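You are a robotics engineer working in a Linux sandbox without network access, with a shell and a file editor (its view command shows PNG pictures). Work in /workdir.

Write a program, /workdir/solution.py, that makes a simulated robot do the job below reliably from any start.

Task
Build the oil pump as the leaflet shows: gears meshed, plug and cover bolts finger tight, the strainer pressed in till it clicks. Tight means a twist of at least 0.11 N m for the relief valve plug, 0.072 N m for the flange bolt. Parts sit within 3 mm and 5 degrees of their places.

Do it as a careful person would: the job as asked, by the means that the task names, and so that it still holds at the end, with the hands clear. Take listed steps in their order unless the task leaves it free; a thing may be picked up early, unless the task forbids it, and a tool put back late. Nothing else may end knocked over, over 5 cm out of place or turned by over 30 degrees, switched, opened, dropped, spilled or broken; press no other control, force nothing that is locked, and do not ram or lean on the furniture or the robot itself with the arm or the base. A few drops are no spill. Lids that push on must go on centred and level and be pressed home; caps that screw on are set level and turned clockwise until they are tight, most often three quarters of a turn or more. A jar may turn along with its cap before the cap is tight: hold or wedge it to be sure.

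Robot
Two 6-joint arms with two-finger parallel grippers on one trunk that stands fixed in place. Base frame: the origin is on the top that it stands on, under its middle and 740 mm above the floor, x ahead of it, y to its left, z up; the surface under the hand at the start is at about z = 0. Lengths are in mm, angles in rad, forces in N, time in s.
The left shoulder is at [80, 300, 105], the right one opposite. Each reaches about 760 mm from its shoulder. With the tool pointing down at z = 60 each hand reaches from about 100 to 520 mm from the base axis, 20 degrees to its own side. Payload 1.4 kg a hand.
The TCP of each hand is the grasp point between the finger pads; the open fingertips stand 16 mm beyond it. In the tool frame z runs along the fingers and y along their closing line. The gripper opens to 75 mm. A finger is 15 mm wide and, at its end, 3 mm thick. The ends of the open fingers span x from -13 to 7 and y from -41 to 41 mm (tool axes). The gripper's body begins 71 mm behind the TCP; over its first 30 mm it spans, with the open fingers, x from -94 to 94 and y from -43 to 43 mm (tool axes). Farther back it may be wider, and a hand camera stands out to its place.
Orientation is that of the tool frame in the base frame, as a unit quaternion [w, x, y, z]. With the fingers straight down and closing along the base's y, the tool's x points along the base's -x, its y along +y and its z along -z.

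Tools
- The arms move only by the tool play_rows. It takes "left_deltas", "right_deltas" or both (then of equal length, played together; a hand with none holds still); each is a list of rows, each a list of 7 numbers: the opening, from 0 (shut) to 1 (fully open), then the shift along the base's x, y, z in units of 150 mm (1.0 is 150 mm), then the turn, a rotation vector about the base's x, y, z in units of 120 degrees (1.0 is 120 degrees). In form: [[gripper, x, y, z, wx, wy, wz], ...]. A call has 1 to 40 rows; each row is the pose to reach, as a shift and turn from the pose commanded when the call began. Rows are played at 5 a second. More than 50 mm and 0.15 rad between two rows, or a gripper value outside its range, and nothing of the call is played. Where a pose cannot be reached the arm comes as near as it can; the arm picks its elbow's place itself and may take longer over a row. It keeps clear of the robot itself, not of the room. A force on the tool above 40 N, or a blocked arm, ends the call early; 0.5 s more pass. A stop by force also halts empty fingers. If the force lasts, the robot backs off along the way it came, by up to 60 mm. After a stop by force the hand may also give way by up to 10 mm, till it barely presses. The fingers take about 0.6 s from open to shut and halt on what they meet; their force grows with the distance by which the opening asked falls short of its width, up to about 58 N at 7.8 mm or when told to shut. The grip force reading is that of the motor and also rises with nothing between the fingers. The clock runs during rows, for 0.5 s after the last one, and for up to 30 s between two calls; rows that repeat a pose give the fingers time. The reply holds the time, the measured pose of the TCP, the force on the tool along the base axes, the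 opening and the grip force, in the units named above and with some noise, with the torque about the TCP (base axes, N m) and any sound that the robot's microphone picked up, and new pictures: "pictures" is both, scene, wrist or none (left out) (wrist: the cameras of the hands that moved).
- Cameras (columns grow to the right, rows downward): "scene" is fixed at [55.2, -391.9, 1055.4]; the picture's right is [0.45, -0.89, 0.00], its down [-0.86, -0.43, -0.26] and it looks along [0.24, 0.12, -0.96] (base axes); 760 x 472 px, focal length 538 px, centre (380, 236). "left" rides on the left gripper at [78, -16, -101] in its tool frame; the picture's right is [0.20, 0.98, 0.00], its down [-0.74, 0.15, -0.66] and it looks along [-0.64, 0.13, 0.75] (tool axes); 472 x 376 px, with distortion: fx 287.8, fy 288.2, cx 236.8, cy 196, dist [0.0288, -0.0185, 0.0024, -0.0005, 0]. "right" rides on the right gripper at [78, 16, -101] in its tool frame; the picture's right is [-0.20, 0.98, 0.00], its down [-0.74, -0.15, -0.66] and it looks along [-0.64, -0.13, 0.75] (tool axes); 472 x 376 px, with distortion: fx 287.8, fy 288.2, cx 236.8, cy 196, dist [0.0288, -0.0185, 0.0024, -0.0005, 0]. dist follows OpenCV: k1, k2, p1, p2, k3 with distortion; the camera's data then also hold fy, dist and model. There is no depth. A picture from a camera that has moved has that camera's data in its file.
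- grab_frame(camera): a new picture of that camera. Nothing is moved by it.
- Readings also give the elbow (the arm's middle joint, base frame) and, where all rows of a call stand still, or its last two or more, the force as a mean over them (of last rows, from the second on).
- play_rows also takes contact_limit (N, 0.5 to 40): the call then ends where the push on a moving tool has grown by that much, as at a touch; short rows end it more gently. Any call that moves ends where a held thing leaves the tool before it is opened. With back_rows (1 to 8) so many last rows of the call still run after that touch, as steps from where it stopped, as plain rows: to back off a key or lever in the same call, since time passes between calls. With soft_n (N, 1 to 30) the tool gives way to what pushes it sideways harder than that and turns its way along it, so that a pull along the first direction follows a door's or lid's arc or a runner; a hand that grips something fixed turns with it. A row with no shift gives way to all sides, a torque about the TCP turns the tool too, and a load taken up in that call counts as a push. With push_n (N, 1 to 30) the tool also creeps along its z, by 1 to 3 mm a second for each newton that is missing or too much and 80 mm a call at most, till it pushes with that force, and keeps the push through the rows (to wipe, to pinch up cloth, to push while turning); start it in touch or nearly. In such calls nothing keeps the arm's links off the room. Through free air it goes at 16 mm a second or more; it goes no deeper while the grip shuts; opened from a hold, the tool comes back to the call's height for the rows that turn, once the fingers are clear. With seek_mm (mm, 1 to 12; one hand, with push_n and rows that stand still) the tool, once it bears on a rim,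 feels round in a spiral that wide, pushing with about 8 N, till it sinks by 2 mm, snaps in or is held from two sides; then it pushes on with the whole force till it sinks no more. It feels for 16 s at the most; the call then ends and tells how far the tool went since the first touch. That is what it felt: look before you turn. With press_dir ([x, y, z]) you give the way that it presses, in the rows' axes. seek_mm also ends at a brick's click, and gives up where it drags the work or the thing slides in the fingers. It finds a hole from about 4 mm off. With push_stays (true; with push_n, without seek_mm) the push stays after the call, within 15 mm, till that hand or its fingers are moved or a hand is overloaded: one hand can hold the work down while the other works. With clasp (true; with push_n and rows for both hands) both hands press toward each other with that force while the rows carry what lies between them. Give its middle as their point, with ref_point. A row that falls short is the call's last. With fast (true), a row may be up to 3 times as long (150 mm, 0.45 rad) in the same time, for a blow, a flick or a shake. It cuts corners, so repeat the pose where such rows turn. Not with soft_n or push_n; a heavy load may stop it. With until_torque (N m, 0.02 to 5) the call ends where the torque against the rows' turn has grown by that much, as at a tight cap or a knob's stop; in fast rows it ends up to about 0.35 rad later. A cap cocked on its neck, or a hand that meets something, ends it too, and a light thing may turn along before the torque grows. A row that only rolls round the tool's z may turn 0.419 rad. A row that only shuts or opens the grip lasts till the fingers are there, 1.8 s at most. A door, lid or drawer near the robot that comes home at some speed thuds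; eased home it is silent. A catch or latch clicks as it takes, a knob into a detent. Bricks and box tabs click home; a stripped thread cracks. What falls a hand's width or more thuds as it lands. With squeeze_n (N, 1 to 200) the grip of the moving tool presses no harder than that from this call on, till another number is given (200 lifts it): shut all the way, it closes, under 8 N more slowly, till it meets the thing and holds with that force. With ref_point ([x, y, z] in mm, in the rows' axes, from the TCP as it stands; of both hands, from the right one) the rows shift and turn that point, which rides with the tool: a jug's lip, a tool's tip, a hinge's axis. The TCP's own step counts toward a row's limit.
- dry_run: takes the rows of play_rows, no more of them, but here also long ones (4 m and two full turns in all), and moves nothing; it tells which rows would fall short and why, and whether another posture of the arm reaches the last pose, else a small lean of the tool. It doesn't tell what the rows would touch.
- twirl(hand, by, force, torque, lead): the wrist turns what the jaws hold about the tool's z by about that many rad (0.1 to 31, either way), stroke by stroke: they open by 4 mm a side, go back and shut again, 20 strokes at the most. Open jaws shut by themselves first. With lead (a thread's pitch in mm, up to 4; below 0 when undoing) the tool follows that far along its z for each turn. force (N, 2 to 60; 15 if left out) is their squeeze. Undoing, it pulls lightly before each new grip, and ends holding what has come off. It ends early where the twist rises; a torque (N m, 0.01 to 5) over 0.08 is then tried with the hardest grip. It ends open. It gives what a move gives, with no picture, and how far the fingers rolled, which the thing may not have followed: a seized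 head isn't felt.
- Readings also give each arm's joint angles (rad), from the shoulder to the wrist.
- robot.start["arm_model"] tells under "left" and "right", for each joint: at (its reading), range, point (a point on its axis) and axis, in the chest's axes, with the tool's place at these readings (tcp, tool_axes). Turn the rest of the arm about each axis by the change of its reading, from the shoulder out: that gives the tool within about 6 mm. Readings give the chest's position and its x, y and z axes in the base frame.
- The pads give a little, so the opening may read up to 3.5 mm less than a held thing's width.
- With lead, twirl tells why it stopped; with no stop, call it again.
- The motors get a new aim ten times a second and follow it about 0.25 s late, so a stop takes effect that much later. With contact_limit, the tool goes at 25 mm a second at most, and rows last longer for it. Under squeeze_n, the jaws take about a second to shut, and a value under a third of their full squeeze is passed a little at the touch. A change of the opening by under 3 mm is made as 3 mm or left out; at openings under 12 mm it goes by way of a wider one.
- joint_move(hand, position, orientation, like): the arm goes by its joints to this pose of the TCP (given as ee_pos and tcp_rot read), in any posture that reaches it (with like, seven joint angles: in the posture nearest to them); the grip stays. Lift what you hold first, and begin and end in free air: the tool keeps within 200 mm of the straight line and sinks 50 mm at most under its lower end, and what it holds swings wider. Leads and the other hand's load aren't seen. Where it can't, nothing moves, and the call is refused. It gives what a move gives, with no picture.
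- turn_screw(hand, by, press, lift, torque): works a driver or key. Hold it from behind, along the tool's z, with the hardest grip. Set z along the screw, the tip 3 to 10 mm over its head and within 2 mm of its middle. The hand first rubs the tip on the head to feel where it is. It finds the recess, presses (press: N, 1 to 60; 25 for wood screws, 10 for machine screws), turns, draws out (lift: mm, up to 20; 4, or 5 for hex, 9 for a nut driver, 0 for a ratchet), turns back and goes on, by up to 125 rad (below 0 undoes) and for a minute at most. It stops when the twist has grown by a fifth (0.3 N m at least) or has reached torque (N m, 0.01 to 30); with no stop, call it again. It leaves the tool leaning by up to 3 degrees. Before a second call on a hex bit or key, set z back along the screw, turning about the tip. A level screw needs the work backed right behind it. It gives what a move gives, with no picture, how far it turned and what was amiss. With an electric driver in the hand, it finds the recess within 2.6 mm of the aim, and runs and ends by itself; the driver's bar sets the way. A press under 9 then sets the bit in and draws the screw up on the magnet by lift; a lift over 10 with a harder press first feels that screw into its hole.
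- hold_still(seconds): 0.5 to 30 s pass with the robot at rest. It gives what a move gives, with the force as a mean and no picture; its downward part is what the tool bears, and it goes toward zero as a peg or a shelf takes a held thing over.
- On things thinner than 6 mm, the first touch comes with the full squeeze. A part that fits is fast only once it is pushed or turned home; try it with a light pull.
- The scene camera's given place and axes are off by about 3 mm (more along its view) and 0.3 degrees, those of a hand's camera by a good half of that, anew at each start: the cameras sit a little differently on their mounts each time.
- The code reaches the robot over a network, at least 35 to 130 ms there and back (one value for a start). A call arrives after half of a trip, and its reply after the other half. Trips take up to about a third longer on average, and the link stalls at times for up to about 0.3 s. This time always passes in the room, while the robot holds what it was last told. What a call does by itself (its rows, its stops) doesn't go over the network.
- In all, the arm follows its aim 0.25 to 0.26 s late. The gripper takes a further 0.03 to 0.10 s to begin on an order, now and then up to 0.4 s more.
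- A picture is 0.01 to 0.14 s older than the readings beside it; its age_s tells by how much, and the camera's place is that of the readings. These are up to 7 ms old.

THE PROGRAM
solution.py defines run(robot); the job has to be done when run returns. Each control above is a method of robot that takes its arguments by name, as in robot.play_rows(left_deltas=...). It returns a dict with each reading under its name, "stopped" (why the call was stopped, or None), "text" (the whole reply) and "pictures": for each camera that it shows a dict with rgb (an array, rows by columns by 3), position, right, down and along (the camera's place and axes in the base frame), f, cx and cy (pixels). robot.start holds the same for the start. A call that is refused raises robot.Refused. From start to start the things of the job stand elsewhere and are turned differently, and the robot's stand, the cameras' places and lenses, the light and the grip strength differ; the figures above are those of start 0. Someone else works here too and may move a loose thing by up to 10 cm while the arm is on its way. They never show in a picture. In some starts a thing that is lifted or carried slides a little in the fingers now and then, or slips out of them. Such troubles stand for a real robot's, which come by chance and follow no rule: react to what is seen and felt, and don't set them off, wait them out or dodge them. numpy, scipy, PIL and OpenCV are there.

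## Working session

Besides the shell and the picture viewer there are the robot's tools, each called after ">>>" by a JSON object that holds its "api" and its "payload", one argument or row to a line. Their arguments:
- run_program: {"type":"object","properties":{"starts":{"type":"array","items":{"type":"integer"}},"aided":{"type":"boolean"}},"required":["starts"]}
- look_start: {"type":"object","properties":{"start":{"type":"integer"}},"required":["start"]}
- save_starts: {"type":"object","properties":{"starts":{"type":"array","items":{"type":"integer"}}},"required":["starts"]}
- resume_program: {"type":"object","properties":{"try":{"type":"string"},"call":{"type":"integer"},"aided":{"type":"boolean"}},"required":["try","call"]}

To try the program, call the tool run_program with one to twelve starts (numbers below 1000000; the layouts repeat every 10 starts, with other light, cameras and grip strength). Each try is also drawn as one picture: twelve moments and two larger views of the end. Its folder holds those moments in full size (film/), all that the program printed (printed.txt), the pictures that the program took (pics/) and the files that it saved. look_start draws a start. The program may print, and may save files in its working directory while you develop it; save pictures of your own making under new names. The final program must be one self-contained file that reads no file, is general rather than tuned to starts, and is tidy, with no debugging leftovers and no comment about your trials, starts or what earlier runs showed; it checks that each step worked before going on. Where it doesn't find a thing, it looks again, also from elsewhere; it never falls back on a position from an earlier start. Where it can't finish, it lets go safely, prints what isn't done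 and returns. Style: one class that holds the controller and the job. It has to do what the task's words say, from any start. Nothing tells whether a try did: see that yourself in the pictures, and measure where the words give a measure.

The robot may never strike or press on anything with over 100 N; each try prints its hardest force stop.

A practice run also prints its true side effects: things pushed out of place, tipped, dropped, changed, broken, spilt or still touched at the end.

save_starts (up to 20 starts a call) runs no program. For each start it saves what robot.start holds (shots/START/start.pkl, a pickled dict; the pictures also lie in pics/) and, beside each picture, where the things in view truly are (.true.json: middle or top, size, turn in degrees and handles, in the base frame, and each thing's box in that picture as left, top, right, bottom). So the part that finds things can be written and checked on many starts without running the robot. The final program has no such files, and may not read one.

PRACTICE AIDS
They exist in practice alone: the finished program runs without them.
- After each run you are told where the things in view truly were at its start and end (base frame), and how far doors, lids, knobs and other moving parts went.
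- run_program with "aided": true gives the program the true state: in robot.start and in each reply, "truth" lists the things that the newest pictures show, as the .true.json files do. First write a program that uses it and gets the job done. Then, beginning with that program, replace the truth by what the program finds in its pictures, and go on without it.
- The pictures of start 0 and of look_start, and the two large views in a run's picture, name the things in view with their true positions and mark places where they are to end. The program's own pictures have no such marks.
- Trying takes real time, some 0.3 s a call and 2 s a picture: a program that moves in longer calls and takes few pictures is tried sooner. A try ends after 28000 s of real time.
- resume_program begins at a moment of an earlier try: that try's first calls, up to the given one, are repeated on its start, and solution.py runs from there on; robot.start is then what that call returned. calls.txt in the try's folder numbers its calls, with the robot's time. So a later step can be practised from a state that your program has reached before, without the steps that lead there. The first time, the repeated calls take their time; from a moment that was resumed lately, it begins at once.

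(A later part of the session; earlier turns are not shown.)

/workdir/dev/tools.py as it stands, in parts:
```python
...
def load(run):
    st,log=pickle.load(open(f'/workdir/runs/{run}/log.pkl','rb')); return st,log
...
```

```bash
cd /workdir/dev; cat m0_head.py; echo -------; cat m1_shapes.py
```

```text
"""Builds the oil pump with the right arm, guided by its hand camera.

Every thing is described as a few upright prisms. Their edges are matched to the
pictures, which gives each thing's pose next to the fingers. Lengths are in mm.
"""
import itertools

import cv2
import numpy as np
from scipy.ndimage import map_coordinates
from scipy.optimize import least_squares
from scipy.spatial import ConvexHull
from scipy.spatial.transform import Rotation

inv = np.linalg.inv
norm = np.linalg.norm
rad = np.radians


# ---------------------------------------------------------------- poses

def pose(place=(0, 0, 0), turn=(0, 0, 0)):
    """4 x 4 pose(s) from places and rotation vectors."""
    place, turn = np.asarray(place, float), np.asarray(turn, float)
    out = np.zeros(np.broadcast_shapes(place.shape, turn.shape)[:-1] + (4, 4))
    out[..., :3, :3] = Rotation.from_rotvec(turn.reshape(-1, 3)).as_matrix().reshape(turn.shape + (3,))
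    out[..., :3, 3] = place
    out[..., 3, 3] = 1
    return out


def frame(place, axes):
    """Pose from a place and three roughly orthogonal axes."""
    left, _, right = np.linalg.svd(np.array(axes, float).T)
    out = pose(place)
    out[:3, :3] = left @ right
    return out


def flat(x, y, z=0.0, yaw=0.0):
    """Upright pose(s)."""
    x, y, z, yaw = np.broadcast_arrays(x, y, z, yaw)
    return pose(np.stack([x, y, z], -1), np.stack([0 * yaw, 0 * yaw, yaw], -1))


def twist(poses):
    """Places and rotation vectors of pose(s), as six numbers each."""
    turns = Rotation.from_matrix(poses[..., :3, :3].reshape(-1, 3, 3)).as_rotvec()
    return np.concatenate([poses[..., :3, 3], turns.reshape(poses.shape[:-2] + (3,))], -1)


def nudge(six):
    six = np.asarray(six, float)
    return pose(six[..., :3], six[..., 3:])


def carry(poses, points):
    """The points as the pose(s) place them."""
    return np.asarray(points, float) @ np.swapaxes(poses[..., :3, :3], -1, -2) + poses[..., None, :3, 3]


def yaw_of(where):
    return np.arctan2(where[1, 0], where[0, 0])


def tilt_of(where):
    return np.arccos(np.clip(where[2, 2], -1, 1))


def wrap(angle, period=2 * np.pi):
    return (angle + period / 2) % period - period / 2


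def grid(*axes):
    return np.array(list(itertools.product(*axes)), float)

-------

# ---------------------------------------------------------------- shapes

# Colours as log(red / green), log(blue / green), the grey of the fingers being zero.
GREY, BENCH, WOOD = (0.0, 0.0), (0.16, -0.16), (0.18, -0.32)
BLUE, BRASS, RED = (-0.34, 0.27), (0.22, -0.85), (0.9, 0.0)


def disc(radius, x=0.0, y=0.0, corners=32, phase=0.0):
    angles = phase + np.arange(corners) * 2 * np.pi / corners
    return np.c_[x + radius * np.cos(angles), y + radius * np.sin(angles)]


def slab(x0, x1, y0, y1, corner=0.0):
    centres = [(x1 - corner, y1 - corner), (x0 + corner, y1 - corner),
               (x0 + corner, y0 + corner), (x1 - corner, y0 + corner)]
    steps = np.linspace(0, 1, 6) if corner else [0]
    return np.array([(x + corner * np.cos((k + s) * np.pi / 2), y + corner * np.sin((k + s) * np.pi / 2))
                     for k, (x, y) in enumerate(centres) for s in steps])


def hull(corners):
    """A convex solid that hides things and is kept clear of."""
    return {"corners": np.asarray(corners, float)}


def stroke(path, spacing, least=1):
    """A visible edge along a path, as points with their directions."""
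    path = np.asarray(path, float)
    steps = np.diff(path, axis=0)
    lengths = norm(steps, axis=1)
    ends = np.r_[0, np.cumsum(lengths)]
    count = max(least, int(round(ends[-1] / spacing)))
    at = (np.arange(count) + 0.5) * ends[-1] / count
    leg = np.searchsorted(ends, at) - 1
    along = steps[leg] / lengths[leg, None]
    return {"points": path[leg] + along * (at - ends[leg])[:, None], "along": along}


def level(outline, z):
    return np.c_[outline, np.full(len(outline), float(z))]


def rim(outline, z, spacing=2.0):
    return stroke(level(np.r_[outline, outline[:1]], z), spacing, 16)


def prism(outline, low, high):
    return hull(np.r_[level(outline, low), level(outline, high)])


def rod(radius, low, high, x=0.0, y=0.0, rims=(0, 1)):
    """A cylinder: its solid, its sides and those of its two rims that show."""
    return ([prism(disc(radius, x, y, 16), low, high), {"side": np.array([[x, y, low], [x, y, high]]), "radius": radius}]
            + [rim(disc(radius, x, y), (low, high)[k], 1.5) for k in rims])


def nut(flats, low, high):
    outline = disc(flats / np.sqrt(3), corners=6, phase=np.pi / 6)
    return [prism(outline, low, high), rim(outline, high, 1.5), rim(outline, low, 1.5)]


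def paint(colour, places, z):
    return {"spots": level(np.array(places, float), z), "colour": colour}


def moved(pieces, where):
    """The pieces of a shape, put at a pose."""
    out = [dict(piece) for piece in pieces]
    for piece in out:
        for key in piece.keys() & {"corners", "points", "side", "spots"}:
            piece[key] = carry(where, piece[key])
        if "along" in piece:
            piece["along"] = piece["along"] @ where[:3, :3].T
    return out


def bulk(pieces):
    """Only the solids of a shape."""
    return [piece for piece in pieces if "corners" in piece]


def shape(pieces):
    """Gathers pieces into the arrays that matching and clearance work on."""
    def pile(rows, *size):
        return np.concatenate([np.zeros((0,) + size)] + list(rows))

    solids = [np.unique(ConvexHull(p["corners"]).equations.round(4), axis=0) for p in bulk(pieces)]
    painted = [p for p in pieces if "spots" in p]
    return {"points": pile((p["points"] for p in pieces if "points" in p), 3),
            "along": pile((p["along"] for p in pieces if "points" in p), 3),
            "sides": [(p["side"], p["radius"]) for p in pieces if "side" in p],
            "spots": pile((p["spots"] for p in painted), 3),
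            "colours": pile((np.tile(p["colour"], (len(p["spots"]), 1)) for p in painted), 2),
            "faces": pile(solids, 4),
            "firsts": np.cumsum([0] + [len(faces) for faces in solids])[:-1]}


PITCH = 2 * np.pi / 9
TOOTH = [(11.6, 2.45), (14.0, 2.85), (16.2, 2.6), (18.0, 1.85), (19.8, 0.7)]


def gear(low, high):
    """Nine teeth, the first of them along x."""
    flank = np.array(TOOTH)
    tooth = np.r_[flank * [1, -1], flank[::-1]]
    teeth = [carry(flat(0, 0, 0, k * PITCH), level(tooth, 0))[:, :2] for k in range(9)]
    tips = [outline[4:6].mean(0) for outline in teeth]
    return ([prism(outline, low, high) for outline in teeth]
            + [prism(disc(11.8, corners=16), low, high), rim(np.concatenate(teeth), high, 1.6),
               rim(np.concatenate(teeth), low, 2.4), paint(GREY, disc(9.5, corners=12), high)]
            + [stroke([(*tip, low + 2), (*tip, high - 2)], 5) for tip in tips])


BOLT_HOLES = [(40, 28), (-40, -28), (40, -28), (-40, 28)]
DOWEL_HOLES = [(-18, 31), (18, 31)]
DRIVE_AXIS, IDLER_AXIS, TOWER, BOSS = (-16.17, 0), (16.17, 0), (82, 0), (0, -14)
FLOOR, DECK, LID, BOSS_TOP, BLOCK_TOP = 43.5, 70.0, 10.0, 26.0, 22.0
FLANGE = slab(-52, 52, -40, 40, 12.3)

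# Each part has its origin in the middle of its underside.
PARTS = {
    "spindle": rod(5.9, 0.2, 42.8) + [paint(GREY, disc(3, corners=3), 43)],
    "drive gear": rod(5.9, 0.2, 28, rims=(0,)) + gear(28, 54),
    "idler gear": gear(0, 26) + [rim(disc(6.4), 26, 1.5), paint(BENCH, disc(36, corners=8), 0)],
    "plunger": rod(7.9, 0.2, 8) + rod(5.5, 8, 15, rims=()) + rod(7.9, 15, 21.8) + [paint(BRASS, disc(3, corners=6), 22)],
    "spring": rod(6.9, 0.3, 25.7) + [paint(RED, disc(5, corners=6), 24)],
    "plug": rod(8, 0.2, 10, rims=(0,)) + nut(22, 10, 20) + [paint(GREY, disc(5, corners=3), 20)],
    "dowel": rod(4.85, 0.3, 19.7) + [paint(GREY, disc(1.5, corners=2), 20)],
    "cover": ([prism(FLANGE, 0, LID), rim(FLANGE, LID, 4), rim(FLANGE, 0, 6), rim(disc(8, *BOSS), BOSS_TOP),
               paint(GREY, slab(-28, 28, -28, 14, 14), LID), paint(BENCH, slab(-68, 68, -56, 56, 40)[::2], 0)]
              + rod(13, LID, BOSS_TOP, *BOSS, rims=(1,))
              + [rim(disc(4.6, *at), LID) for at in BOLT_HOLES] + [rim(disc(5.4, *at), LID) for at in DOWEL_HOLES]),
    "bolt": rod(3.9, 0.2, 17, rims=(0,)) + rod(8.5, 17, 19) + nut(13, 19, 26) + [paint(BRASS, disc(3, corners=4), 25)],
    "strainer": (rod(7.7, 0.2, 14, rims=(0,)) + rod(10, 14, 17) + rod(7.7, 17, 56, rims=()) + rod(28.3, 58, 69.7)
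                 + [paint(GREY, disc(18, corners=8), 70)]),
}

PLATE = slab(-94.1, 124.5, -64.5, 64.5)
BODY = ([prism(PLATE, 0, 5.9), rim(PLATE, 5.9, 6), prism(slab(-54, 54, -42, 42, 12), 6, FLOOR),
         prism(slab(-73, -50, -19, 19), 6, 46), prism(slab(50, 70, -15, 15), 6, 58),
         rim(disc(8.3, *TOWER), 69.6), paint(BLUE, slab(-84, 114, -55, 55, 10)[::2], 6),
         paint(GREY, disc(12, *TOWER, 4), DECK)]
        + [prism(slab(*wall), FLOOR, DECK) for wall in
           ((-44, 44, 20, 40), (-44, 44, -40, -20), (37, 52, -32, 32), (-52, -37, -32, 32))]
        + rod(15.85, 30, 69.6, *TOWER, rims=(1,)))
OPEN_DECK = ([rim(FLANGE, DECK, 4), paint(GREY, slab(-45, 45, -33, 33, 25)[::2], DECK)]
             + [stroke(level(disc(20.43, corners=40, phase=np.pi)[8:33] * [side, 1] + [side * 16.17, 0], DECK), 2.5)
                for side in (1, -1)]
             + [rim(disc(4.21, *at), DECK) for at in BOLT_HOLES] + [rim(disc(5.1, *at), DECK) for at in DOWEL_HOLES])

BLOCK_OUTLINE = slab(-85, 85, -58, 58, 3)
BLOCK = [prism(BLOCK_OUTLINE, 0, BLOCK_TOP), rim(slab(-84.6, 84.6, -57.6, 57.6, 3), BLOCK_TOP - 0.4, 4),
         paint(WOOD, grid((-75, -25, 28, 75), (-49, 0, 49)), BLOCK_TOP)]
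# What stands in each block: the part, its place and the radius of its hole.
STOCK = {
    "parts block": [("spindle", (5, 28, 8), 6.5), ("drive gear", (-50, 28, 6), 6.5), ("plunger", (55, 28, 14), 8.5),
                    ("spring", (55, -30, 12), 7.5), ("dowel", (-50, -30, 14), 5.5), ("dowel", (0, -30, 14), 5.5)],
    "bolt block": ([("plug", (-50, 25, 17), 8.5), ("strainer", (35, 22, 9), 8.5)]
                   + [("bolt", (x, -33, 12), 4.5) for x in (-60, -20, 20, 60)]),
}

SHEET = np.array([(-210, -96, 0), (210, -96, 0), (210, 56, 265), (-210, 56, 265)])
LEAFLET = [hull(np.r_[SHEET, [(-210, 96, 0), (210, 96, 0)]]), stroke(np.r_[SHEET, SHEET[:1]], 8)]

# One finger in tool axes, its pad at y = 0: for each z, its back edge and its thickness.
FINGER = np.array([(16, -2, 2.0), (12.5, -7.5, 2.7), (6, -13, 4.0), (0, -16, 5.3), (-8, -19, 6.7),
                   (-34, -42, 17.0), (-52, -66, 25.0), (-72, -90, 25.0)])
FRONT = 6.8
MOUNT = frame([78, 16.4, -101.5], [[-0.2028, 0.9792, 0], [-0.7389, -0.153, -0.6562], [-0.6425, -0.133, 0.7546]])


def gripper(width):
    """The fingers at an opening, and the rails behind them."""
    pieces = [prism(slab(-94, 16, -48, 48), -100, -64), prism(slab(-20, 20, -width / 2 - 28, 36 - width / 2), -80, -58)]
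    for side in (1, -1):
        cuts = [[(x, side * (width / 2 + y), z) for x in (FRONT, back) for y in (0, thick)] for z, back, thick in FINGER]
        corners = np.array(cuts)
        pieces += [hull(corners[:5].reshape(-1, 3)), hull(corners[4:].reshape(-1, 3)),
                   stroke(corners[:6, 1], 1.5), stroke(corners[:5, 2], 2), stroke(corners[0, :2], 1, 4)]
    return pieces
```

```bash
cd /workdir/dev; cat m2_vision.py; echo -------; cat lib.py; echo ------; cat t1.py
```

```text
# ---------------------------------------------------------------- matching shapes to pictures

def develop(picture, white=None):
    """A picture with its lens, its colours and a field of its edges' directions."""
    rgb = cv2.GaussianBlur(picture["rgb"].astype(np.float32), (0, 0), 0.7)
    logs = np.log(cv2.GaussianBlur(rgb, (0, 0), 0.7) + 1)
    colours = logs[..., [0, 2]] - logs[..., [1, 1]]
    if white is None:
        white = np.median(colours[-28:-8, 200:300], axis=(0, 1))
    return {"rgb": rgb, "colours": colours - white, "white": white, "field": edge_field(rgb),
            "focal": np.array([picture["f"], picture.get("fy", picture["f"])]),
            "centre": np.array([picture["cx"], picture["cy"]]), "dist": picture.get("dist", np.zeros(5))}


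def contrast(step, around):
    """Size of a step in red, green and blue against the light around it, a change of hue counting more."""
    step = step / (around + 12)
    grey = step.mean(-1, keepdims=True)
    return grey + 2.2 * (step - grey)


def edge_field(rgb):
    """Twice the direction of the edge normals as a vector, of length near 1 at clear edges."""
    gx, gy = (contrast(cv2.Sobel(rgb, cv2.CV_32F, a, 1 - a) / 8, rgb) for a in (1, 0))
    field = np.dstack([(gx * gx - gy * gy).sum(-1), 2 * (gx * gy).sum(-1)])
    return field / ((gx * gx + gy * gy).sum(-1, keepdims=True) + 0.06 ** 2)


def project(view, points):
    xy = points[..., :2] / np.maximum(points[..., 2:], 1.0)
    x, y = np.moveaxis(np.clip(xy, -1.3, 1.3), -1, 0)
    k1, k2, p1, p2 = view["dist"][:4]
    r2 = x * x + y * y
    radial = r2 * (k1 + k2 * r2)
    bent = np.stack([x * radial + 2 * p1 * x * y + p2 * (r2 + 2 * x * x),
                     y * radial + p1 * (r2 + 2 * y * y) + 2 * p2 * x * y], -1)
    return (xy + bent) * view["focal"] + view["centre"]


def in_picture(view, pixels, margin=3):
    size = np.array(view["rgb"].shape[1::-1])
    return ((pixels > margin) & (pixels < size - 1 - margin)).all(-1)


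def read(image, pixels):
    """Interpolated values of a many-channel image."""
    at = [pixels[..., 1], pixels[..., 0]]
    return np.stack([map_coordinates(image[..., k], at, order=1, mode="nearest") for k in range(image.shape[2])], -1)


def hidden(points, model, where, grow):
    """Which points (camera axes) lie behind the solids of a shape, these grown by a margin."""
    if not len(model["faces"]):
        return np.zeros(len(points), bool)
    back = inv(where)
    start = carry(back, points)
    normals, offsets = model["faces"][:, :3].T, model["faces"][:, 3] - grow
    height = start @ normals + offsets
    slope = (back[:3, 3] - start) @ normals + 1e-9
    crossing = -height / slope
    enter = np.maximum.reduceat(np.where(slope < 0, crossing, 0), model["firsts"], axis=1)
    leave = np.minimum.reduceat(np.where(slope > 0, crossing, 1), model["firsts"], axis=1)
    return (enter < leave).any(1)


def showing(view, model, where, screens):
    """The edge points of a shape that the camera sees past the shape itself and past the screens."""
    points, along = [model["points"]], [model["along"]]
    for (low, high), radius in model["sides"]:
        axis = (high - low) / norm(high - low)
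        toward = inv(where)[:3, 3] - low
        toward -= axis * (toward @ axis)
        near = min(radius / norm(toward), 1.0)
        toward /= norm(toward)
        for side in (1, -1):
            out = radius * (near * toward + side * np.sqrt(1 - near ** 2) * np.cross(axis, toward))
            line = stroke([low + out, high + out], 1.5 if radius < 12 else 3, 2)
            points.append(line["points"])
            along.append(line["along"])
    points, along = np.concatenate(points), np.concatenate(along)
    placed = carry(where, points)
    keep = np.flatnonzero(in_picture(view, project(view, placed)) & (placed[:, 2] > 20))
    for screen, at, grow in [(model, where, -0.35)] + [(screen, at, 0.6) for screen, at in screens]:
        keep = keep[~hidden(placed[keep], screen, at, grow)]
    return points[keep], along[keep]


def edge_normals(view, where, points, along):
    pixels = project(view, carry(where, points))
    step = project(view, carry(where, points + 0.1 * along)) - pixels
    return pixels, step[..., ::-1] * [-1, 1] / (norm(step, axis=-1, keepdims=True) + 1e-9)


def agreement(field, normals):
    nx, ny = normals[..., 0], normals[..., 1]
    return field[..., 0] * (nx * nx - ny * ny) + field[..., 1] * 2 * nx * ny


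def likeness(colours, wanted):
    spread = 0.075 + 0.25 * norm(np.asarray(wanted) - BENCH, axis=-1)
    return np.exp(-0.5 * (norm(colours - wanted, axis=-1) / spread) ** 2)


def rate(view, model, where, poses, screens, blur=1.0):
    """How well a shape's edges agree with the picture at each of many poses near a given one."""
    points, along = showing(view, model, where, screens)
    if len(points) < 8:
        return np.zeros(len(poses))
    some = slice(None, None, 1 + len(points) // 260)
    field = cv2.GaussianBlur(view["field"], (0, 0), blur)
    scores = []
    for batch in np.array_split(poses, 1 + len(poses) // 500):
        pixels, normals = edge_normals(view, batch, points[some], along[some])
        scores.append((agreement(read(field, pixels), normals) * in_picture(view, pixels)).mean(1))
    return np.concatenate(scores)


def nearest_edges(view, pixels, normals, reach):
    """For each point, the distance along its normal to the likeliest edge, and that edge's weight."""
    steps = np.arange(-reach - 1, reach + 1.1, 0.5)
    line = pixels[:, None] + steps[:, None] * normals[:, None]
    beside = 0.6 * normals[:, None, ::-1] * [-1, 1]
    profile = (read(view["rgb"], line + beside) + read(view["rgb"], line - beside)) / 2
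    slope = profile[:, 2:] - profile[:, :-2]
    size = norm(contrast(slope, profile.mean(1, keepdims=True)), axis=-1)
    before, peak, after = size[:, :-2], size[:, 1:-1], size[:, 2:]
    steps = steps[2:-2]
    facing = np.clip(0.4 + agreement(read(view["field"], line[:, 2:-2]), normals[:, None]), 0, 1)
    weight = facing * peak ** 2 / (peak ** 2 + 0.07 ** 2) * ((peak >= before) & (peak > after))
    best = np.arange(len(pixels)), np.argmax(weight * peak ** 0.3 * np.exp(-1.2 * (steps / reach) ** 2), axis=1)
    finer = 0.25 * (before - after)[best] / np.minimum((before - 2 * peak + after)[best], -1e-9)
    return steps[best[1]] + np.clip(finer, -0.5, 0.5), weight[best]


def refine(view, model, where, screens, prior, spread, reaches=(4, 3, 2, 1.5, 1.5)):
    """Fits a shape's pose (camera axes) to the picture's edges.

    The pose is held to `prior` with the standard deviations `spread`, in the prior's own axes.
    Returns the pose, the share of the edge points that found an edge, and their number.
    """
    six, spread = twist(inv(prior) @ where), np.asarray(spread, float)
    probes = np.r_[np.zeros((1, 6)), np.diag([1e-2] * 3 + [1e-4] * 3)]
    for reach in reaches:
        points, along = showing(view, model, prior @ nudge(six), screens)
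        if len(points) < 8:
            return where, 0.0, 0
        pixels, normals = edge_normals(view, prior @ nudge(six + probes), points, along)
        slopes = ((pixels[1:] - pixels[0]) * normals[0]).sum(-1).T / probes[1:].sum(1)
        gaps, weights = nearest_edges(view, pixels[0], normals[0], reach)
        step = np.zeros(6)
        for _ in range(4):
            trust = weights / (1 + ((gaps - slopes @ step) / (0.3 * reach)) ** 2) / 0.6 ** 2
            step = np.linalg.solve(slopes.T * trust @ slopes + np.diag(spread ** -2),
                                   slopes.T * trust @ gaps - six / spread ** 2)
        six = six + step
    share = np.mean(np.minimum(2 * weights, 1) * (abs(gaps - slopes @ step) < 0.8))
    return prior @ nudge(six), share, len(points)


def sweep(views, model, centre, reach, cell, turns):
    """Seeks a shape standing on the bench anywhere within `reach` of `centre`.

    Each view brings its camera's pose and a mask of the pixels that count.
    Returns the best few (score, pose), best first.
    """
    size = norm(np.r_[model["points"], model["spots"]][:, :2], axis=1).max()
    half, pad = int(reach / cell), int(size / cell) + 2
    axis = np.arange(-half - pad, half + pad + 1) * cell
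    ground = np.stack(np.meshgrid(centre[0] + axis, centre[1] + axis), -1)
    levels, maps = {}, {}

    def seen_at(z):
        if z not in levels:
            field, colours, weight = 0.0, 0.0, 1e-3
            for view in views:
                points = carry(inv(view["camera"]), np.dstack([ground, np.full(ground.shape[:2], z)]))
                pixels = project(view, points).astype(np.float32)
                rgb, tint, free = (cv2.remap(view[key], pixels, None, cv2.INTER_LINEAR)
                                   for key in ("rgb", "colours", "free"))
                near = cv2.erode(free, np.ones((3, 3)))[..., None] * (300 / np.maximum(points[..., 2:], 100)) ** 2
                field, colours, weight = field + near * edge_field(rgb), colours + near * tint, weight + near
            levels[z] = cv2.GaussianBlur(field / weight, (0, 0), 0.8), colours / weight, weight[..., 0] > 0.01
        return levels[z]

    def response(z, kind):
        if (z, kind) not in maps:
            field, colours, known = seen_at(z)
            if isinstance(kind, tuple):
                value = likeness(colours, kind) - 0.3
            else:
                value = agreement(field, np.array([-np.sin(kind * np.pi / 8), np.cos(kind * np.pi / 8)]))
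            maps[z, kind] = (value * known).astype(np.float32)
        return maps[z, kind]

    lying = np.flatnonzero(abs(model["along"][:, 2]) < 0.1)
    lying = lying[~hidden(model["points"][lying] - [0, 0, 1e4], model, pose([0, 0, -1e4]), -0.35)]
    lying = lying[::1 + len(lying) // 170]
    places = np.r_[model["points"][lying], model["spots"]]
    weights = np.r_[np.full(len(lying), 1 / len(lying)), np.full(len(model["spots"]), 0.6 / len(model["spots"]))]
    heights = 4.0 * np.round(places[:, 2] / 4)
    best = np.full((2 * half + 1,) * 2, -1.0, np.float32)
    best_turn = np.zeros(best.shape)
    for turn in turns:
        cells = np.round(carry(flat(0, 0, 0, turn), places)[:, :2] / cell).astype(int) + pad
        ways = np.round((np.arctan2(*model["along"][lying, 1::-1].T) + turn) * 8 / np.pi).astype(int) % 8
        score = np.zeros_like(best)
        for (i, j), z, kind, weight in zip(cells, heights, list(ways) + list(map(tuple, model["colours"])), weights):
            cv2.scaleAdd(response(z, kind)[j:j + len(best), i:i + len(best)], weight, score, score)
        best_turn[score > best] = turn
        best = np.maximum(best, score)
    found = []
    for _ in range(4):
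        j, i = np.unravel_index(best.argmax(), best.shape)
        found.append((float(best[j, i]), flat(*ground[j + pad, i + pad], 0, best_turn[j, i])))
        cv2.circle(best, (int(i), int(j)), int(20 / cell), -1.0, -1)
    return found


def clearance(points, model):
    """Least distance of points (..., n, 3) from a shape's solids; below zero inside them."""
    heights = points @ model["faces"][:, :3].T + model["faces"][:, 3]
    return np.maximum.reduceat(heights, model["firsts"], axis=-1).min((-1, -2))

-------
import pickle,os
_d=os.path.dirname(os.path.abspath(__file__))
for _f in ('m0_head.py','m1_shapes.py','m2_vision.py','m3_job.py'):
    if os.path.exists(_d+'/'+_f): exec(compile(open(_d+'/'+_f).read(),_f,'exec'))
np.set_printoptions(suppress=True,linewidth=200,precision=2)
def load(run): return pickle.load(open(f'/workdir/runs/{run}/log.pkl','rb'))
def campose(p): return frame(p['position'],[p['right'],p['down'],p['along']])
def canvas(view,sc=3,gam=.7): return cv2.resize((255*(np.clip(view['rgb'],0,255)/255)**gam).astype(np.uint8),None,fx=sc,fy=sc,interpolation=cv2.INTER_CUBIC)
def dots(im,view,model,where,screens=(),col=(255,0,0)):
    sc=im.shape[1]/view['rgb'].shape[1]
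    for p in project(view,carry(where,showing(view,model,where,screens)[0])): cv2.circle(im,tuple(int(x) for x in((p+.5)*sc-.5)*16),14,col,-1,cv2.LINE_AA,4)
    return im
def save(path,im): cv2.imwrite('/workdir/v/'+path,np.ascontiguousarray(im[...,::-1]))
def tile(ims,cols):
    h=max(i.shape[0] for i in ims); w=max(i.shape[1] for i in ims); W=np.zeros((h*-(-len(ims)//cols),w*cols,3),np.uint8)
    for k,i in enumerate(ims): W[k//cols*h:k//cols*h+i.shape[0],k%cols*w:k%cols*w+i.shape[1]]=i
    return W
------
from lib import *
import time
ims=[]
for run in ('004_start0','004_start20'):
    st,log=load(run); R=[]
    for n,tag,k,r,c in log:
        if tag in('f1.0','f0.8','f0.55','f0.35','f0.2','f0.0','r0','r1','r2','r3'):
            v=develop(r['pictures']['right']); G=shape(gripper(r['right_gripper_width'])); t=time.time()
            sh=pose(grid(*[np.arange(-9,9.1,1.5)]*3)); P=inv(MOUNT); s=rate(v,G,P,P@sh,[]); t1=time.time()
            M,q,n=refine(v,G,P@sh[s.argmax()],[],P,[5,5,5,.001,.001,.001]); print(run,tag,inv(M)[:3,3],round(q,2),n,s.max().round(2),round(t1-t,2),round(time.time()-t1,2),v['white'])
            if tag in('f1.0','f0.2') and run[-2]=='2':
                im=canvas(v,2); g=grid(np.arange(0,472,6),np.arange(100,376,6)); X=np.c_[(g-v['centre'])/288,np.ones(len(g))]*400
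                for p in g[hidden(X,G,M,.6)]: cv2.circle(im,(int(p[0]*2),int(p[1]*2)),1,(0,255,0),-1)
                ims.append(dots(im,v,G,M)[220:])
save('a.png',tile(ims,2))
```

```bash
cd /workdir/dev; cat kin.py; echo -------; cat base.py; echo ------; cat e4.py; echo -----; cat mos.py
```

```text
import numpy as np
from scipy.spatial.transform import Rotation as Rot
def rv(v): return Rot.from_rotvec(v).as_matrix()
def logm(R): return Rot.from_matrix(R).as_rotvec()
def quat(q): return Rot.from_quat([q[1],q[2],q[3],q[0]]).as_matrix()
def T(R=np.eye(3),p=(0,0,0)):
    M=np.eye(4); M[:3,:3]=R; M[:3,3]=p; return M
J=[0,1,3,4,5,6]
class Arm:
    def __init__(s,start,hand):
        m=start['arm_model'][hand]; c=np.array(start['chest position'])
        s.at=np.array(m['at'])[J]; s.rng=np.array(m['range'])[J]
        s.pt=np.array(m['point'])[J]+c; s.ax=np.array(m['axis'])[J]; s.ax/=np.linalg.norm(s.ax,axis=1)[:,None]
        U,_,V=np.linalg.svd(np.array(m['tool_axes']).T)
        s.T0=T(U@V,np.array(m['tcp'])+c)
    def fk(s,q,full=False):
        M=np.eye(4); P=[];A=[]
        for i in range(6):
            P.append(M[:3,:3]@s.pt[i]+M[:3,3]); A.append(M[:3,:3]@s.ax[i])
            R=rv(s.ax[i]*(q[i]-s.at[i])); M=M@T(R,s.pt[i]-R@s.pt[i])
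        M=M@s.T0
        return (M,np.array(P),np.array(A)) if full else M
    def ik(s,G,q=None):
        q=s.at.copy() if q is None else np.array(q,float)
        for _ in range(80):
            M,P,A=s.fk(q,True)
            e=np.r_[G[:3,3]-M[:3,3],200*logm(G[:3,:3]@M[:3,:3].T)]
            if np.linalg.norm(e)<0.01: break
            Jm=np.r_[np.cross(A,M[:3,3]-P).T,200*A.T]
            d=np.linalg.solve(Jm.T@Jm+25*np.eye(6),Jm.T@e)
            q=np.clip(q+d*min(1,0.3/np.abs(d).max()),s.rng[:,0],s.rng[:,1])
        return q,np.linalg.norm(e)
DOWN=np.diag([-1.,1,-1])
def ori(yaw,lean=0): return rv([0,0,yaw])@rv([0,-lean,0])@DOWN
-------
import pickle, os, time
class Rig:
    def __init__(s,robot):
        s.r=robot; s.last=robot.start; s.log=[]; s.arm={h:Arm(robot.start,h) for h in ('left','right')} if 'arm_model' in robot.start else None
        s.cmd={h:s.pose(h) for h in ('left','right')}; s.grip={'left':1.,'right':1.}
    def pose(s,h='right'): return T(quat(s.last[h+'_tcp_rot']),s.last[h+'_ee_pos'])
    def call(s,name,tag='',**k):
        s.last=getattr(s.r,name)(**k); s.log.append((name,tag,k,s.last,{h:c.copy() for h,c in s.cmd.items()})); return s.last
    def move(s,G,h='right',grip=None,step=30,hold=0,tag='',**k):
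        C=s.cmd[h]; d=G[:3,3]-C[:3,3]; w=logm(G[:3,:3]@C[:3,:3].T)
        if grip is not None: s.grip[h]=grip
        n=max(1,int(np.ceil(max(np.linalg.norm(d)/step,np.linalg.norm(w)/0.12))))
        rows=[[s.grip[h],*(d*min(1,(i+1)/n)/150),*(w*min(1,(i+1)/n)/np.radians(120))] for i in range(n+hold)]
        s.cmd[h]=G.copy()
        r=s.call('play_rows',tag,**{h+'_deltas':[[float(x) for x in r] for r in rows]},**k)
        if r['stopped']: print('STOP',tag,r['stopped'])
        return r
    def save(s):
        pickle.dump((s.r.start,s.log),open('log.pkl','wb'))
------
def run(robot):
    g=Rig(robot); rng=np.random.default_rng(1); A=g.arm['right']; np.set_printoptions(suppress=True,linewidth=200,precision=1)
    st={'q':np.array(robot.start['right_joint angles'])[J]}; st['q']=A.ik(g.pose(),st['q'])[0]
    def play(qs,grip=1.,tag='',**k):
        C=A.fk(st['q']); rows=[]
        for q in qs:
            M=A.fk(q); rows.append([grip,*map(float,(M[:3,3]-C[:3,3])/150),*map(float,logm(M[:3,:3]@C[:3,:3].T)/np.radians(120))])
        st['q']=np.array(qs[-1]); g.cmd['right']=A.fk(st['q'])
        r=g.call('play_rows',tag,right_deltas=rows,**k)
        if r['stopped']: print('STOP',r['stopped'])
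        return r
    def path(q,step=.07):
        n=int(np.ceil(abs(q-st['q']).max()/step))+1; return [st['q']+(q-st['q'])*(1-np.cos(np.pi*(i+1)/n))/2 for i in range(n)]
    def err():
        M=g.pose(); C=A.fk(st['q']); return np.r_[M[:3,3]-C[:3,3],1000*(np.array(g.last['right_joint angles'])[J]-st['q'])]
    try:
        q0=A.ik(T(ori(.3),[380,-190,125]))[0]; play(path(q0))
        a=np.array([8,-16,16,-24,16,16])/1000
        for name,amp,rep,n in (('none',0,1,1),('fast1',1,1,10),('fast2',2,1,12),('slow1',1,2,8),('slow1.5',1.5,2,12)):
            E=[]; t0=time.time()
            for i in range(6):
                play(path(q0+rng.choice([-1,1],6)*.04))
                d=[q0+a*amp*(-1)**j*(1-j/n) for j in range(n) for _ in range(rep)]+[q0]
                play(path(q0)+d,tag=name); E.append(err())
            print(name,'mean',np.mean(E,0),'std',np.std(E,0),time.time()-t0)
        # slow one-way ramps for each sign
        for s in (1,-1,1,-1):
            play(path(q0-s*.04*np.sign(a))); play([q0-s*.04*np.sign(a)*(1-(i+1)/15) for i in range(15)]); print('ramp',s,err(),g.last['right_force'],g.last['right_wrist_torque'])
            g.call('hold_still',seconds=2); print('  later',err())
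        # press shut fingers on the bench
        play(path(A.ik(T(ori(0),[330,-300,100]))[0]),0.)
        play(path(A.ik(T(ori(0),[330,-300,30]))[0]),0.)
        for z in (25,20,16,12,8,4,0,-4,-8,-12,-4,4,12,20,40):
            r=play(path(A.ik(T(ori(0),[330,-300,z]))[0]),0.); print(z,err(),r['right_force'],r['right_wrist_torque'])
    finally: g.save()
-----
import sys,glob
from PIL import Image, ImageDraw
# usage: mos.py out cols scale files...
out,cols,sc=sys.argv[1],int(sys.argv[2]),float(sys.argv[3]); fs=sys.argv[4:]
ims=[Image.open(f).convert('RGB') for f in fs]
w,h=int(max(i.width for i in ims)*sc),int(max(i.height for i in ims)*sc)
W=Image.new('RGB',(w*cols,h*((len(ims)+cols-1)//cols)))
for j,(i,f) in enumerate(zip(ims,fs)):
    i=i.resize((int(i.width*sc),int(i.height*sc)),Image.BICUBIC); ImageDraw.Draw(i).text((3,3),f.split('/')[-1],fill=(255,255,0))
    W.paste(i,((j%cols)*w,(j//cols)*h))
W.save(out)
```

```bash
cd /workdir; python3 - <<'E'
import pickle
for run in ('003_start0','005_start0'):
    st,log=pickle.load(open(f'runs/{run}/log.pkl','rb'))
    print(run,[(i,t) for i,(n,t,k,r,c) in enumerate(log) if r.get('pictures')])
E
ls runs/005_start0/pics | head -60; python3 dev/mos.py v/a.png 4 1 $(ls runs/005_start0/pics/*right.png | sed -n 2,13p); cat dev/tools.py | sed -n 1,80p
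```

```text
003_start0 [(0, 'up'), (1, 'p1'), (2, 'p2'), (3, 'p3'), (4, 'p4'), (5, 'p5'), (6, 'p7'), (7, 'l1'), (8, 'l2'), (9, 'l3'), (10, 'l4'), (11, 'g1'), (12, 'b1'), (13, 'b2'), (14, 'm'), (15, 'c1'), (16, 'c2'), (17, 'bb1')]
005_start0 [(0, 'up'), (1, 'r0'), (3, 'b0'), (4, 'b1'), (5, 'b2'), (6, 'b3'), (7, 'b4'), (8, 'b5'), (9, 'b6'), (10, 'b7'), (11, 'b8'), (12, 'b9'), (13, 'b10'), (16, 'c0'), (17, 'c1'), (18, 'c2'), (19, 'c3'), (21, 'k0'), (22, 'k1'), (23, 'k2'), (24, 'k3'), (25, 'k4'), (26, 'k5'), (27, 'k6')]
000_left.json
000_left.png
000_right.json
000_right.png
000_scene.json
000_scene.png
001_right.json
001_right.png
002_right.json
002_right.png
004_right.json
004_right.png
006_right.json
006_right.png
007_right.json
007_right.png
008_right.json
008_right.png
010_right.json
010_right.png
011_right.json
011_right.png
013_right.json
013_right.png
014_right.json
014_right.png
015_right.json
015_right.png
017_right.json
017_right.png
018_right.json
018_right.png
022_right.json
022_right.png
023_right.json
023_right.png
025_right.json
025_right.png
026_right.json
026_right.png
029_right.json
029_right.png
030_right.json
030_right.png
031_right.json
031_right.png
032_right.json
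032_right.png
034_right.json
034_right.png
035_right.json
035_right.png
037_right.json
037_right.png
import pickle,cv2,numpy as np
from kin import *
K=np.array([[287.8,0,236.8],[0,288.2,196.],[0,0,1]]); D=np.array([0.0288,-0.0185,0.0024,-0.0005,0])
def campose(p):
    U,_,V=np.linalg.svd(np.array([p['right'],p['down'],p['along']]).T); return T(U@V,p['position'])
def proj(Xc):
    x=Xc[:,0]/Xc[:,2]; y=Xc[:,1]/Xc[:,2]; r=x*x+y*y; k=1+D[0]*r+D[1]*r*r
    return np.c_[K[0,0]*(x*k+2*D[2]*x*y+D[3]*(r+2*x*x))+K[0,2],K[1,1]*(y*k+D[2]*(r+2*y*y)+2*D[3]*x*y)+K[1,2]]
def tf(M,X): return np.asarray(X)@M[:3,:3].T+M[:3,3]
inv=np.linalg.inv
def dT(v): return T(rv(v[3:6]),v[:3])
def load(run):
    st,log=pickle.load(open(f'/workdir/runs/{run}/log.pkl','rb')); return st,log
from scipy.ndimage import map_coordinates
def circle(c,r,step=2.0,a0=0,a1=2*np.pi,n=None):
    n=n or max(12,int(abs(a1-a0)*r/step)); a=a0+(a1-a0)*(np.arange(n)+.5)/n
    return np.c_[c[0]+r*np.cos(a),c[1]+r*np.sin(a),np.full(n,c[2],float)],np.c_[-np.sin(a),np.cos(a),0*a]
def line(a,b,n):
    a,b=np.array(a,float),np.array(b,float); t=(np.arange(n)+.5)/n
    return a+np.outer(t,b-a),np.tile((b-a)/np.linalg.norm(b-a),(n,1))
def rrect(x0,x1,y0,y1,z,r,n=16):
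    o=[line((x0+r,y0,z),(x1-r,y0,z),n),line((x1,y0+r,z),(x1,y1-r,z),n),line((x1-r,y1,z),(x0+r,y1,z),n),line((x0,y1-r,z),(x0,y0+r,z),n)]
    if r>0: o+=[circle((x,y,z),r,a0=a*np.pi/2,a1=(a+1)*np.pi/2,n=5) for x,y,a in((x1-r,y1-r,0),(x0+r,y1-r,1),(x0+r,y0+r,2),(x1-r,y0+r,3))]
    return cat(o)
def cat(o): return np.concatenate([a for a,b in o]),np.concatenate([b for a,b in o])
def projn(M,X,Tg):
    uv=proj(tf(M,X)); t=proj(tf(M,X+0.1*Tg))-uv; t/=np.linalg.norm(t,axis=1)[:,None]+1e-12
    return uv,np.c_[-t[:,1],t[:,0]]
def search(img,uv,n,R):
    s=np.arange(-R-1,R+1.01,0.25); t=np.c_[n[:,1],-n[:,0]]; prof=0
    for o in(-.7,0,.7):
        P=uv[:,None]+s[None,:,None]*n[:,None]+o*t[:,None]
        prof=prof+np.stack([map_coordinates(img[...,c],[P[...,1],P[...,0]],order=3,mode='nearest',prefilter=False) for c in range(3)],-1)/3
    g=np.linalg.norm(prof[:,4:]-prof[:,:-4],axis=2); s=s[2:-2]
    k=np.clip((g*np.exp(-(s/R)**2/2)).argmax(1),1,len(s)-2); i=np.arange(len(k))
    for _ in range(4):
        k=np.clip(k+np.argmax(np.c_[g[i,k-1],g[i,k],g[i,k+1]],1)-1,1,len(s)-2)
    a,b,c=g[i,k-1],g[i,k],g[i,k+1]
    off=s[k]+0.25*np.clip(0.5*(a-c)/(a-2*b+c-1e-9),-1,1)
    ok=(uv[:,0]>3)&(uv[:,0]<468)&(uv[:,1]>3)&(uv[:,1]<372)&(abs(off)<R)
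    return off,b*ok
OPENMASK=np.zeros((376,472),np.uint8)
cv2.fillPoly(OPENMASK,[np.array([(156,165),(172,180),(182,312),(230,312),(240,338),(345,335),(308,140),(320,138),(345,178),(472,275),(472,376),(20,376),(24,345),(50,295),(140,195)])],1)
def free(uv,mask=OPENMASK):
    u=np.clip(uv.round().astype(int),0,[471,375]); return mask[u[:,1],u[:,0]]==0
def draw(rgb,uv,col=(255,0,0),sc=3,im=None):
    if im is None: im=cv2.resize(rgb,None,fx=sc,fy=sc,interpolation=cv2.INTER_CUBIC)
    for p in uv:
        if np.all(np.abs(p)<2000): cv2.circle(im,tuple(int(x) for x in((p+.5)*sc-.5)*16),16,col,-1,cv2.LINE_AA,4)
    return im
def save(path,im): cv2.imwrite(path,np.ascontiguousarray(im[...,::-1]))
def bundle(model,g,fixed,views,iters=(4,2.5,1.5,1.5),thr=5):
    """views: list of [rgb, M(cam<-obj)]; model(g,cam_in_obj)->X,Tg,vis"""
    from scipy.optimize import least_squares
    names=[k for k in g if k not in fixed]; n=len(names)
    for R in iters:
        data=[]
        for v in views:
            X,Tg,vis=model(g,inv(v[1])[:3,3]); uv,nn=projn(v[1],X,Tg)
            off,st=search(v[0].astype(np.float32),uv,nn,R); ok=vis&(st>thr)&free(uv,v[2] if len(v)>2 else OPENMASK)
            data.append((ok,(uv+off[:,None]*nn)[ok],nn[ok],np.minimum(st[ok]/25,1)**.5))
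        def res(x):
            gg=dict(g,**dict(zip(names,x[:n]))); r=[]
            X=model(gg,None)[0]
            for j,(v,(ok,p,nn,w)) in enumerate(zip(views,data)):
                r.append(w*((proj(tf(v[1]@dT(x[n+6*j:n+6*j+6]),X[ok]))-p)*nn).sum(1))
            r.append(0.02*(x[:n]-[g[k] for k in names]))
            return np.concatenate(r)
        s=least_squares(res,np.r_[[g[k] for k in names],np.zeros(6*len(views))],loss='cauchy',f_scale=R/5,x_scale='jac',max_nfev=15)
        g.update(zip(names,s.x[:n]))
        for j,v in enumerate(views): v[1]=v[1]@dT(s.x[n+6*j:n+6*j+6])
        print(R,len(s.fun),np.median(abs(s.fun)).round(3))
    print({k:round(float(v),2) for k,v in g.items()})
    return data
_U,_,_V=np.linalg.svd(np.array([[-0.2028,0.9792,0],[-0.7389,-0.153,-0.6562],[-0.6425,-0.133,0.7546]]).T)
XCAM=T(_U@_V,[78,16.4,-101.5])
```

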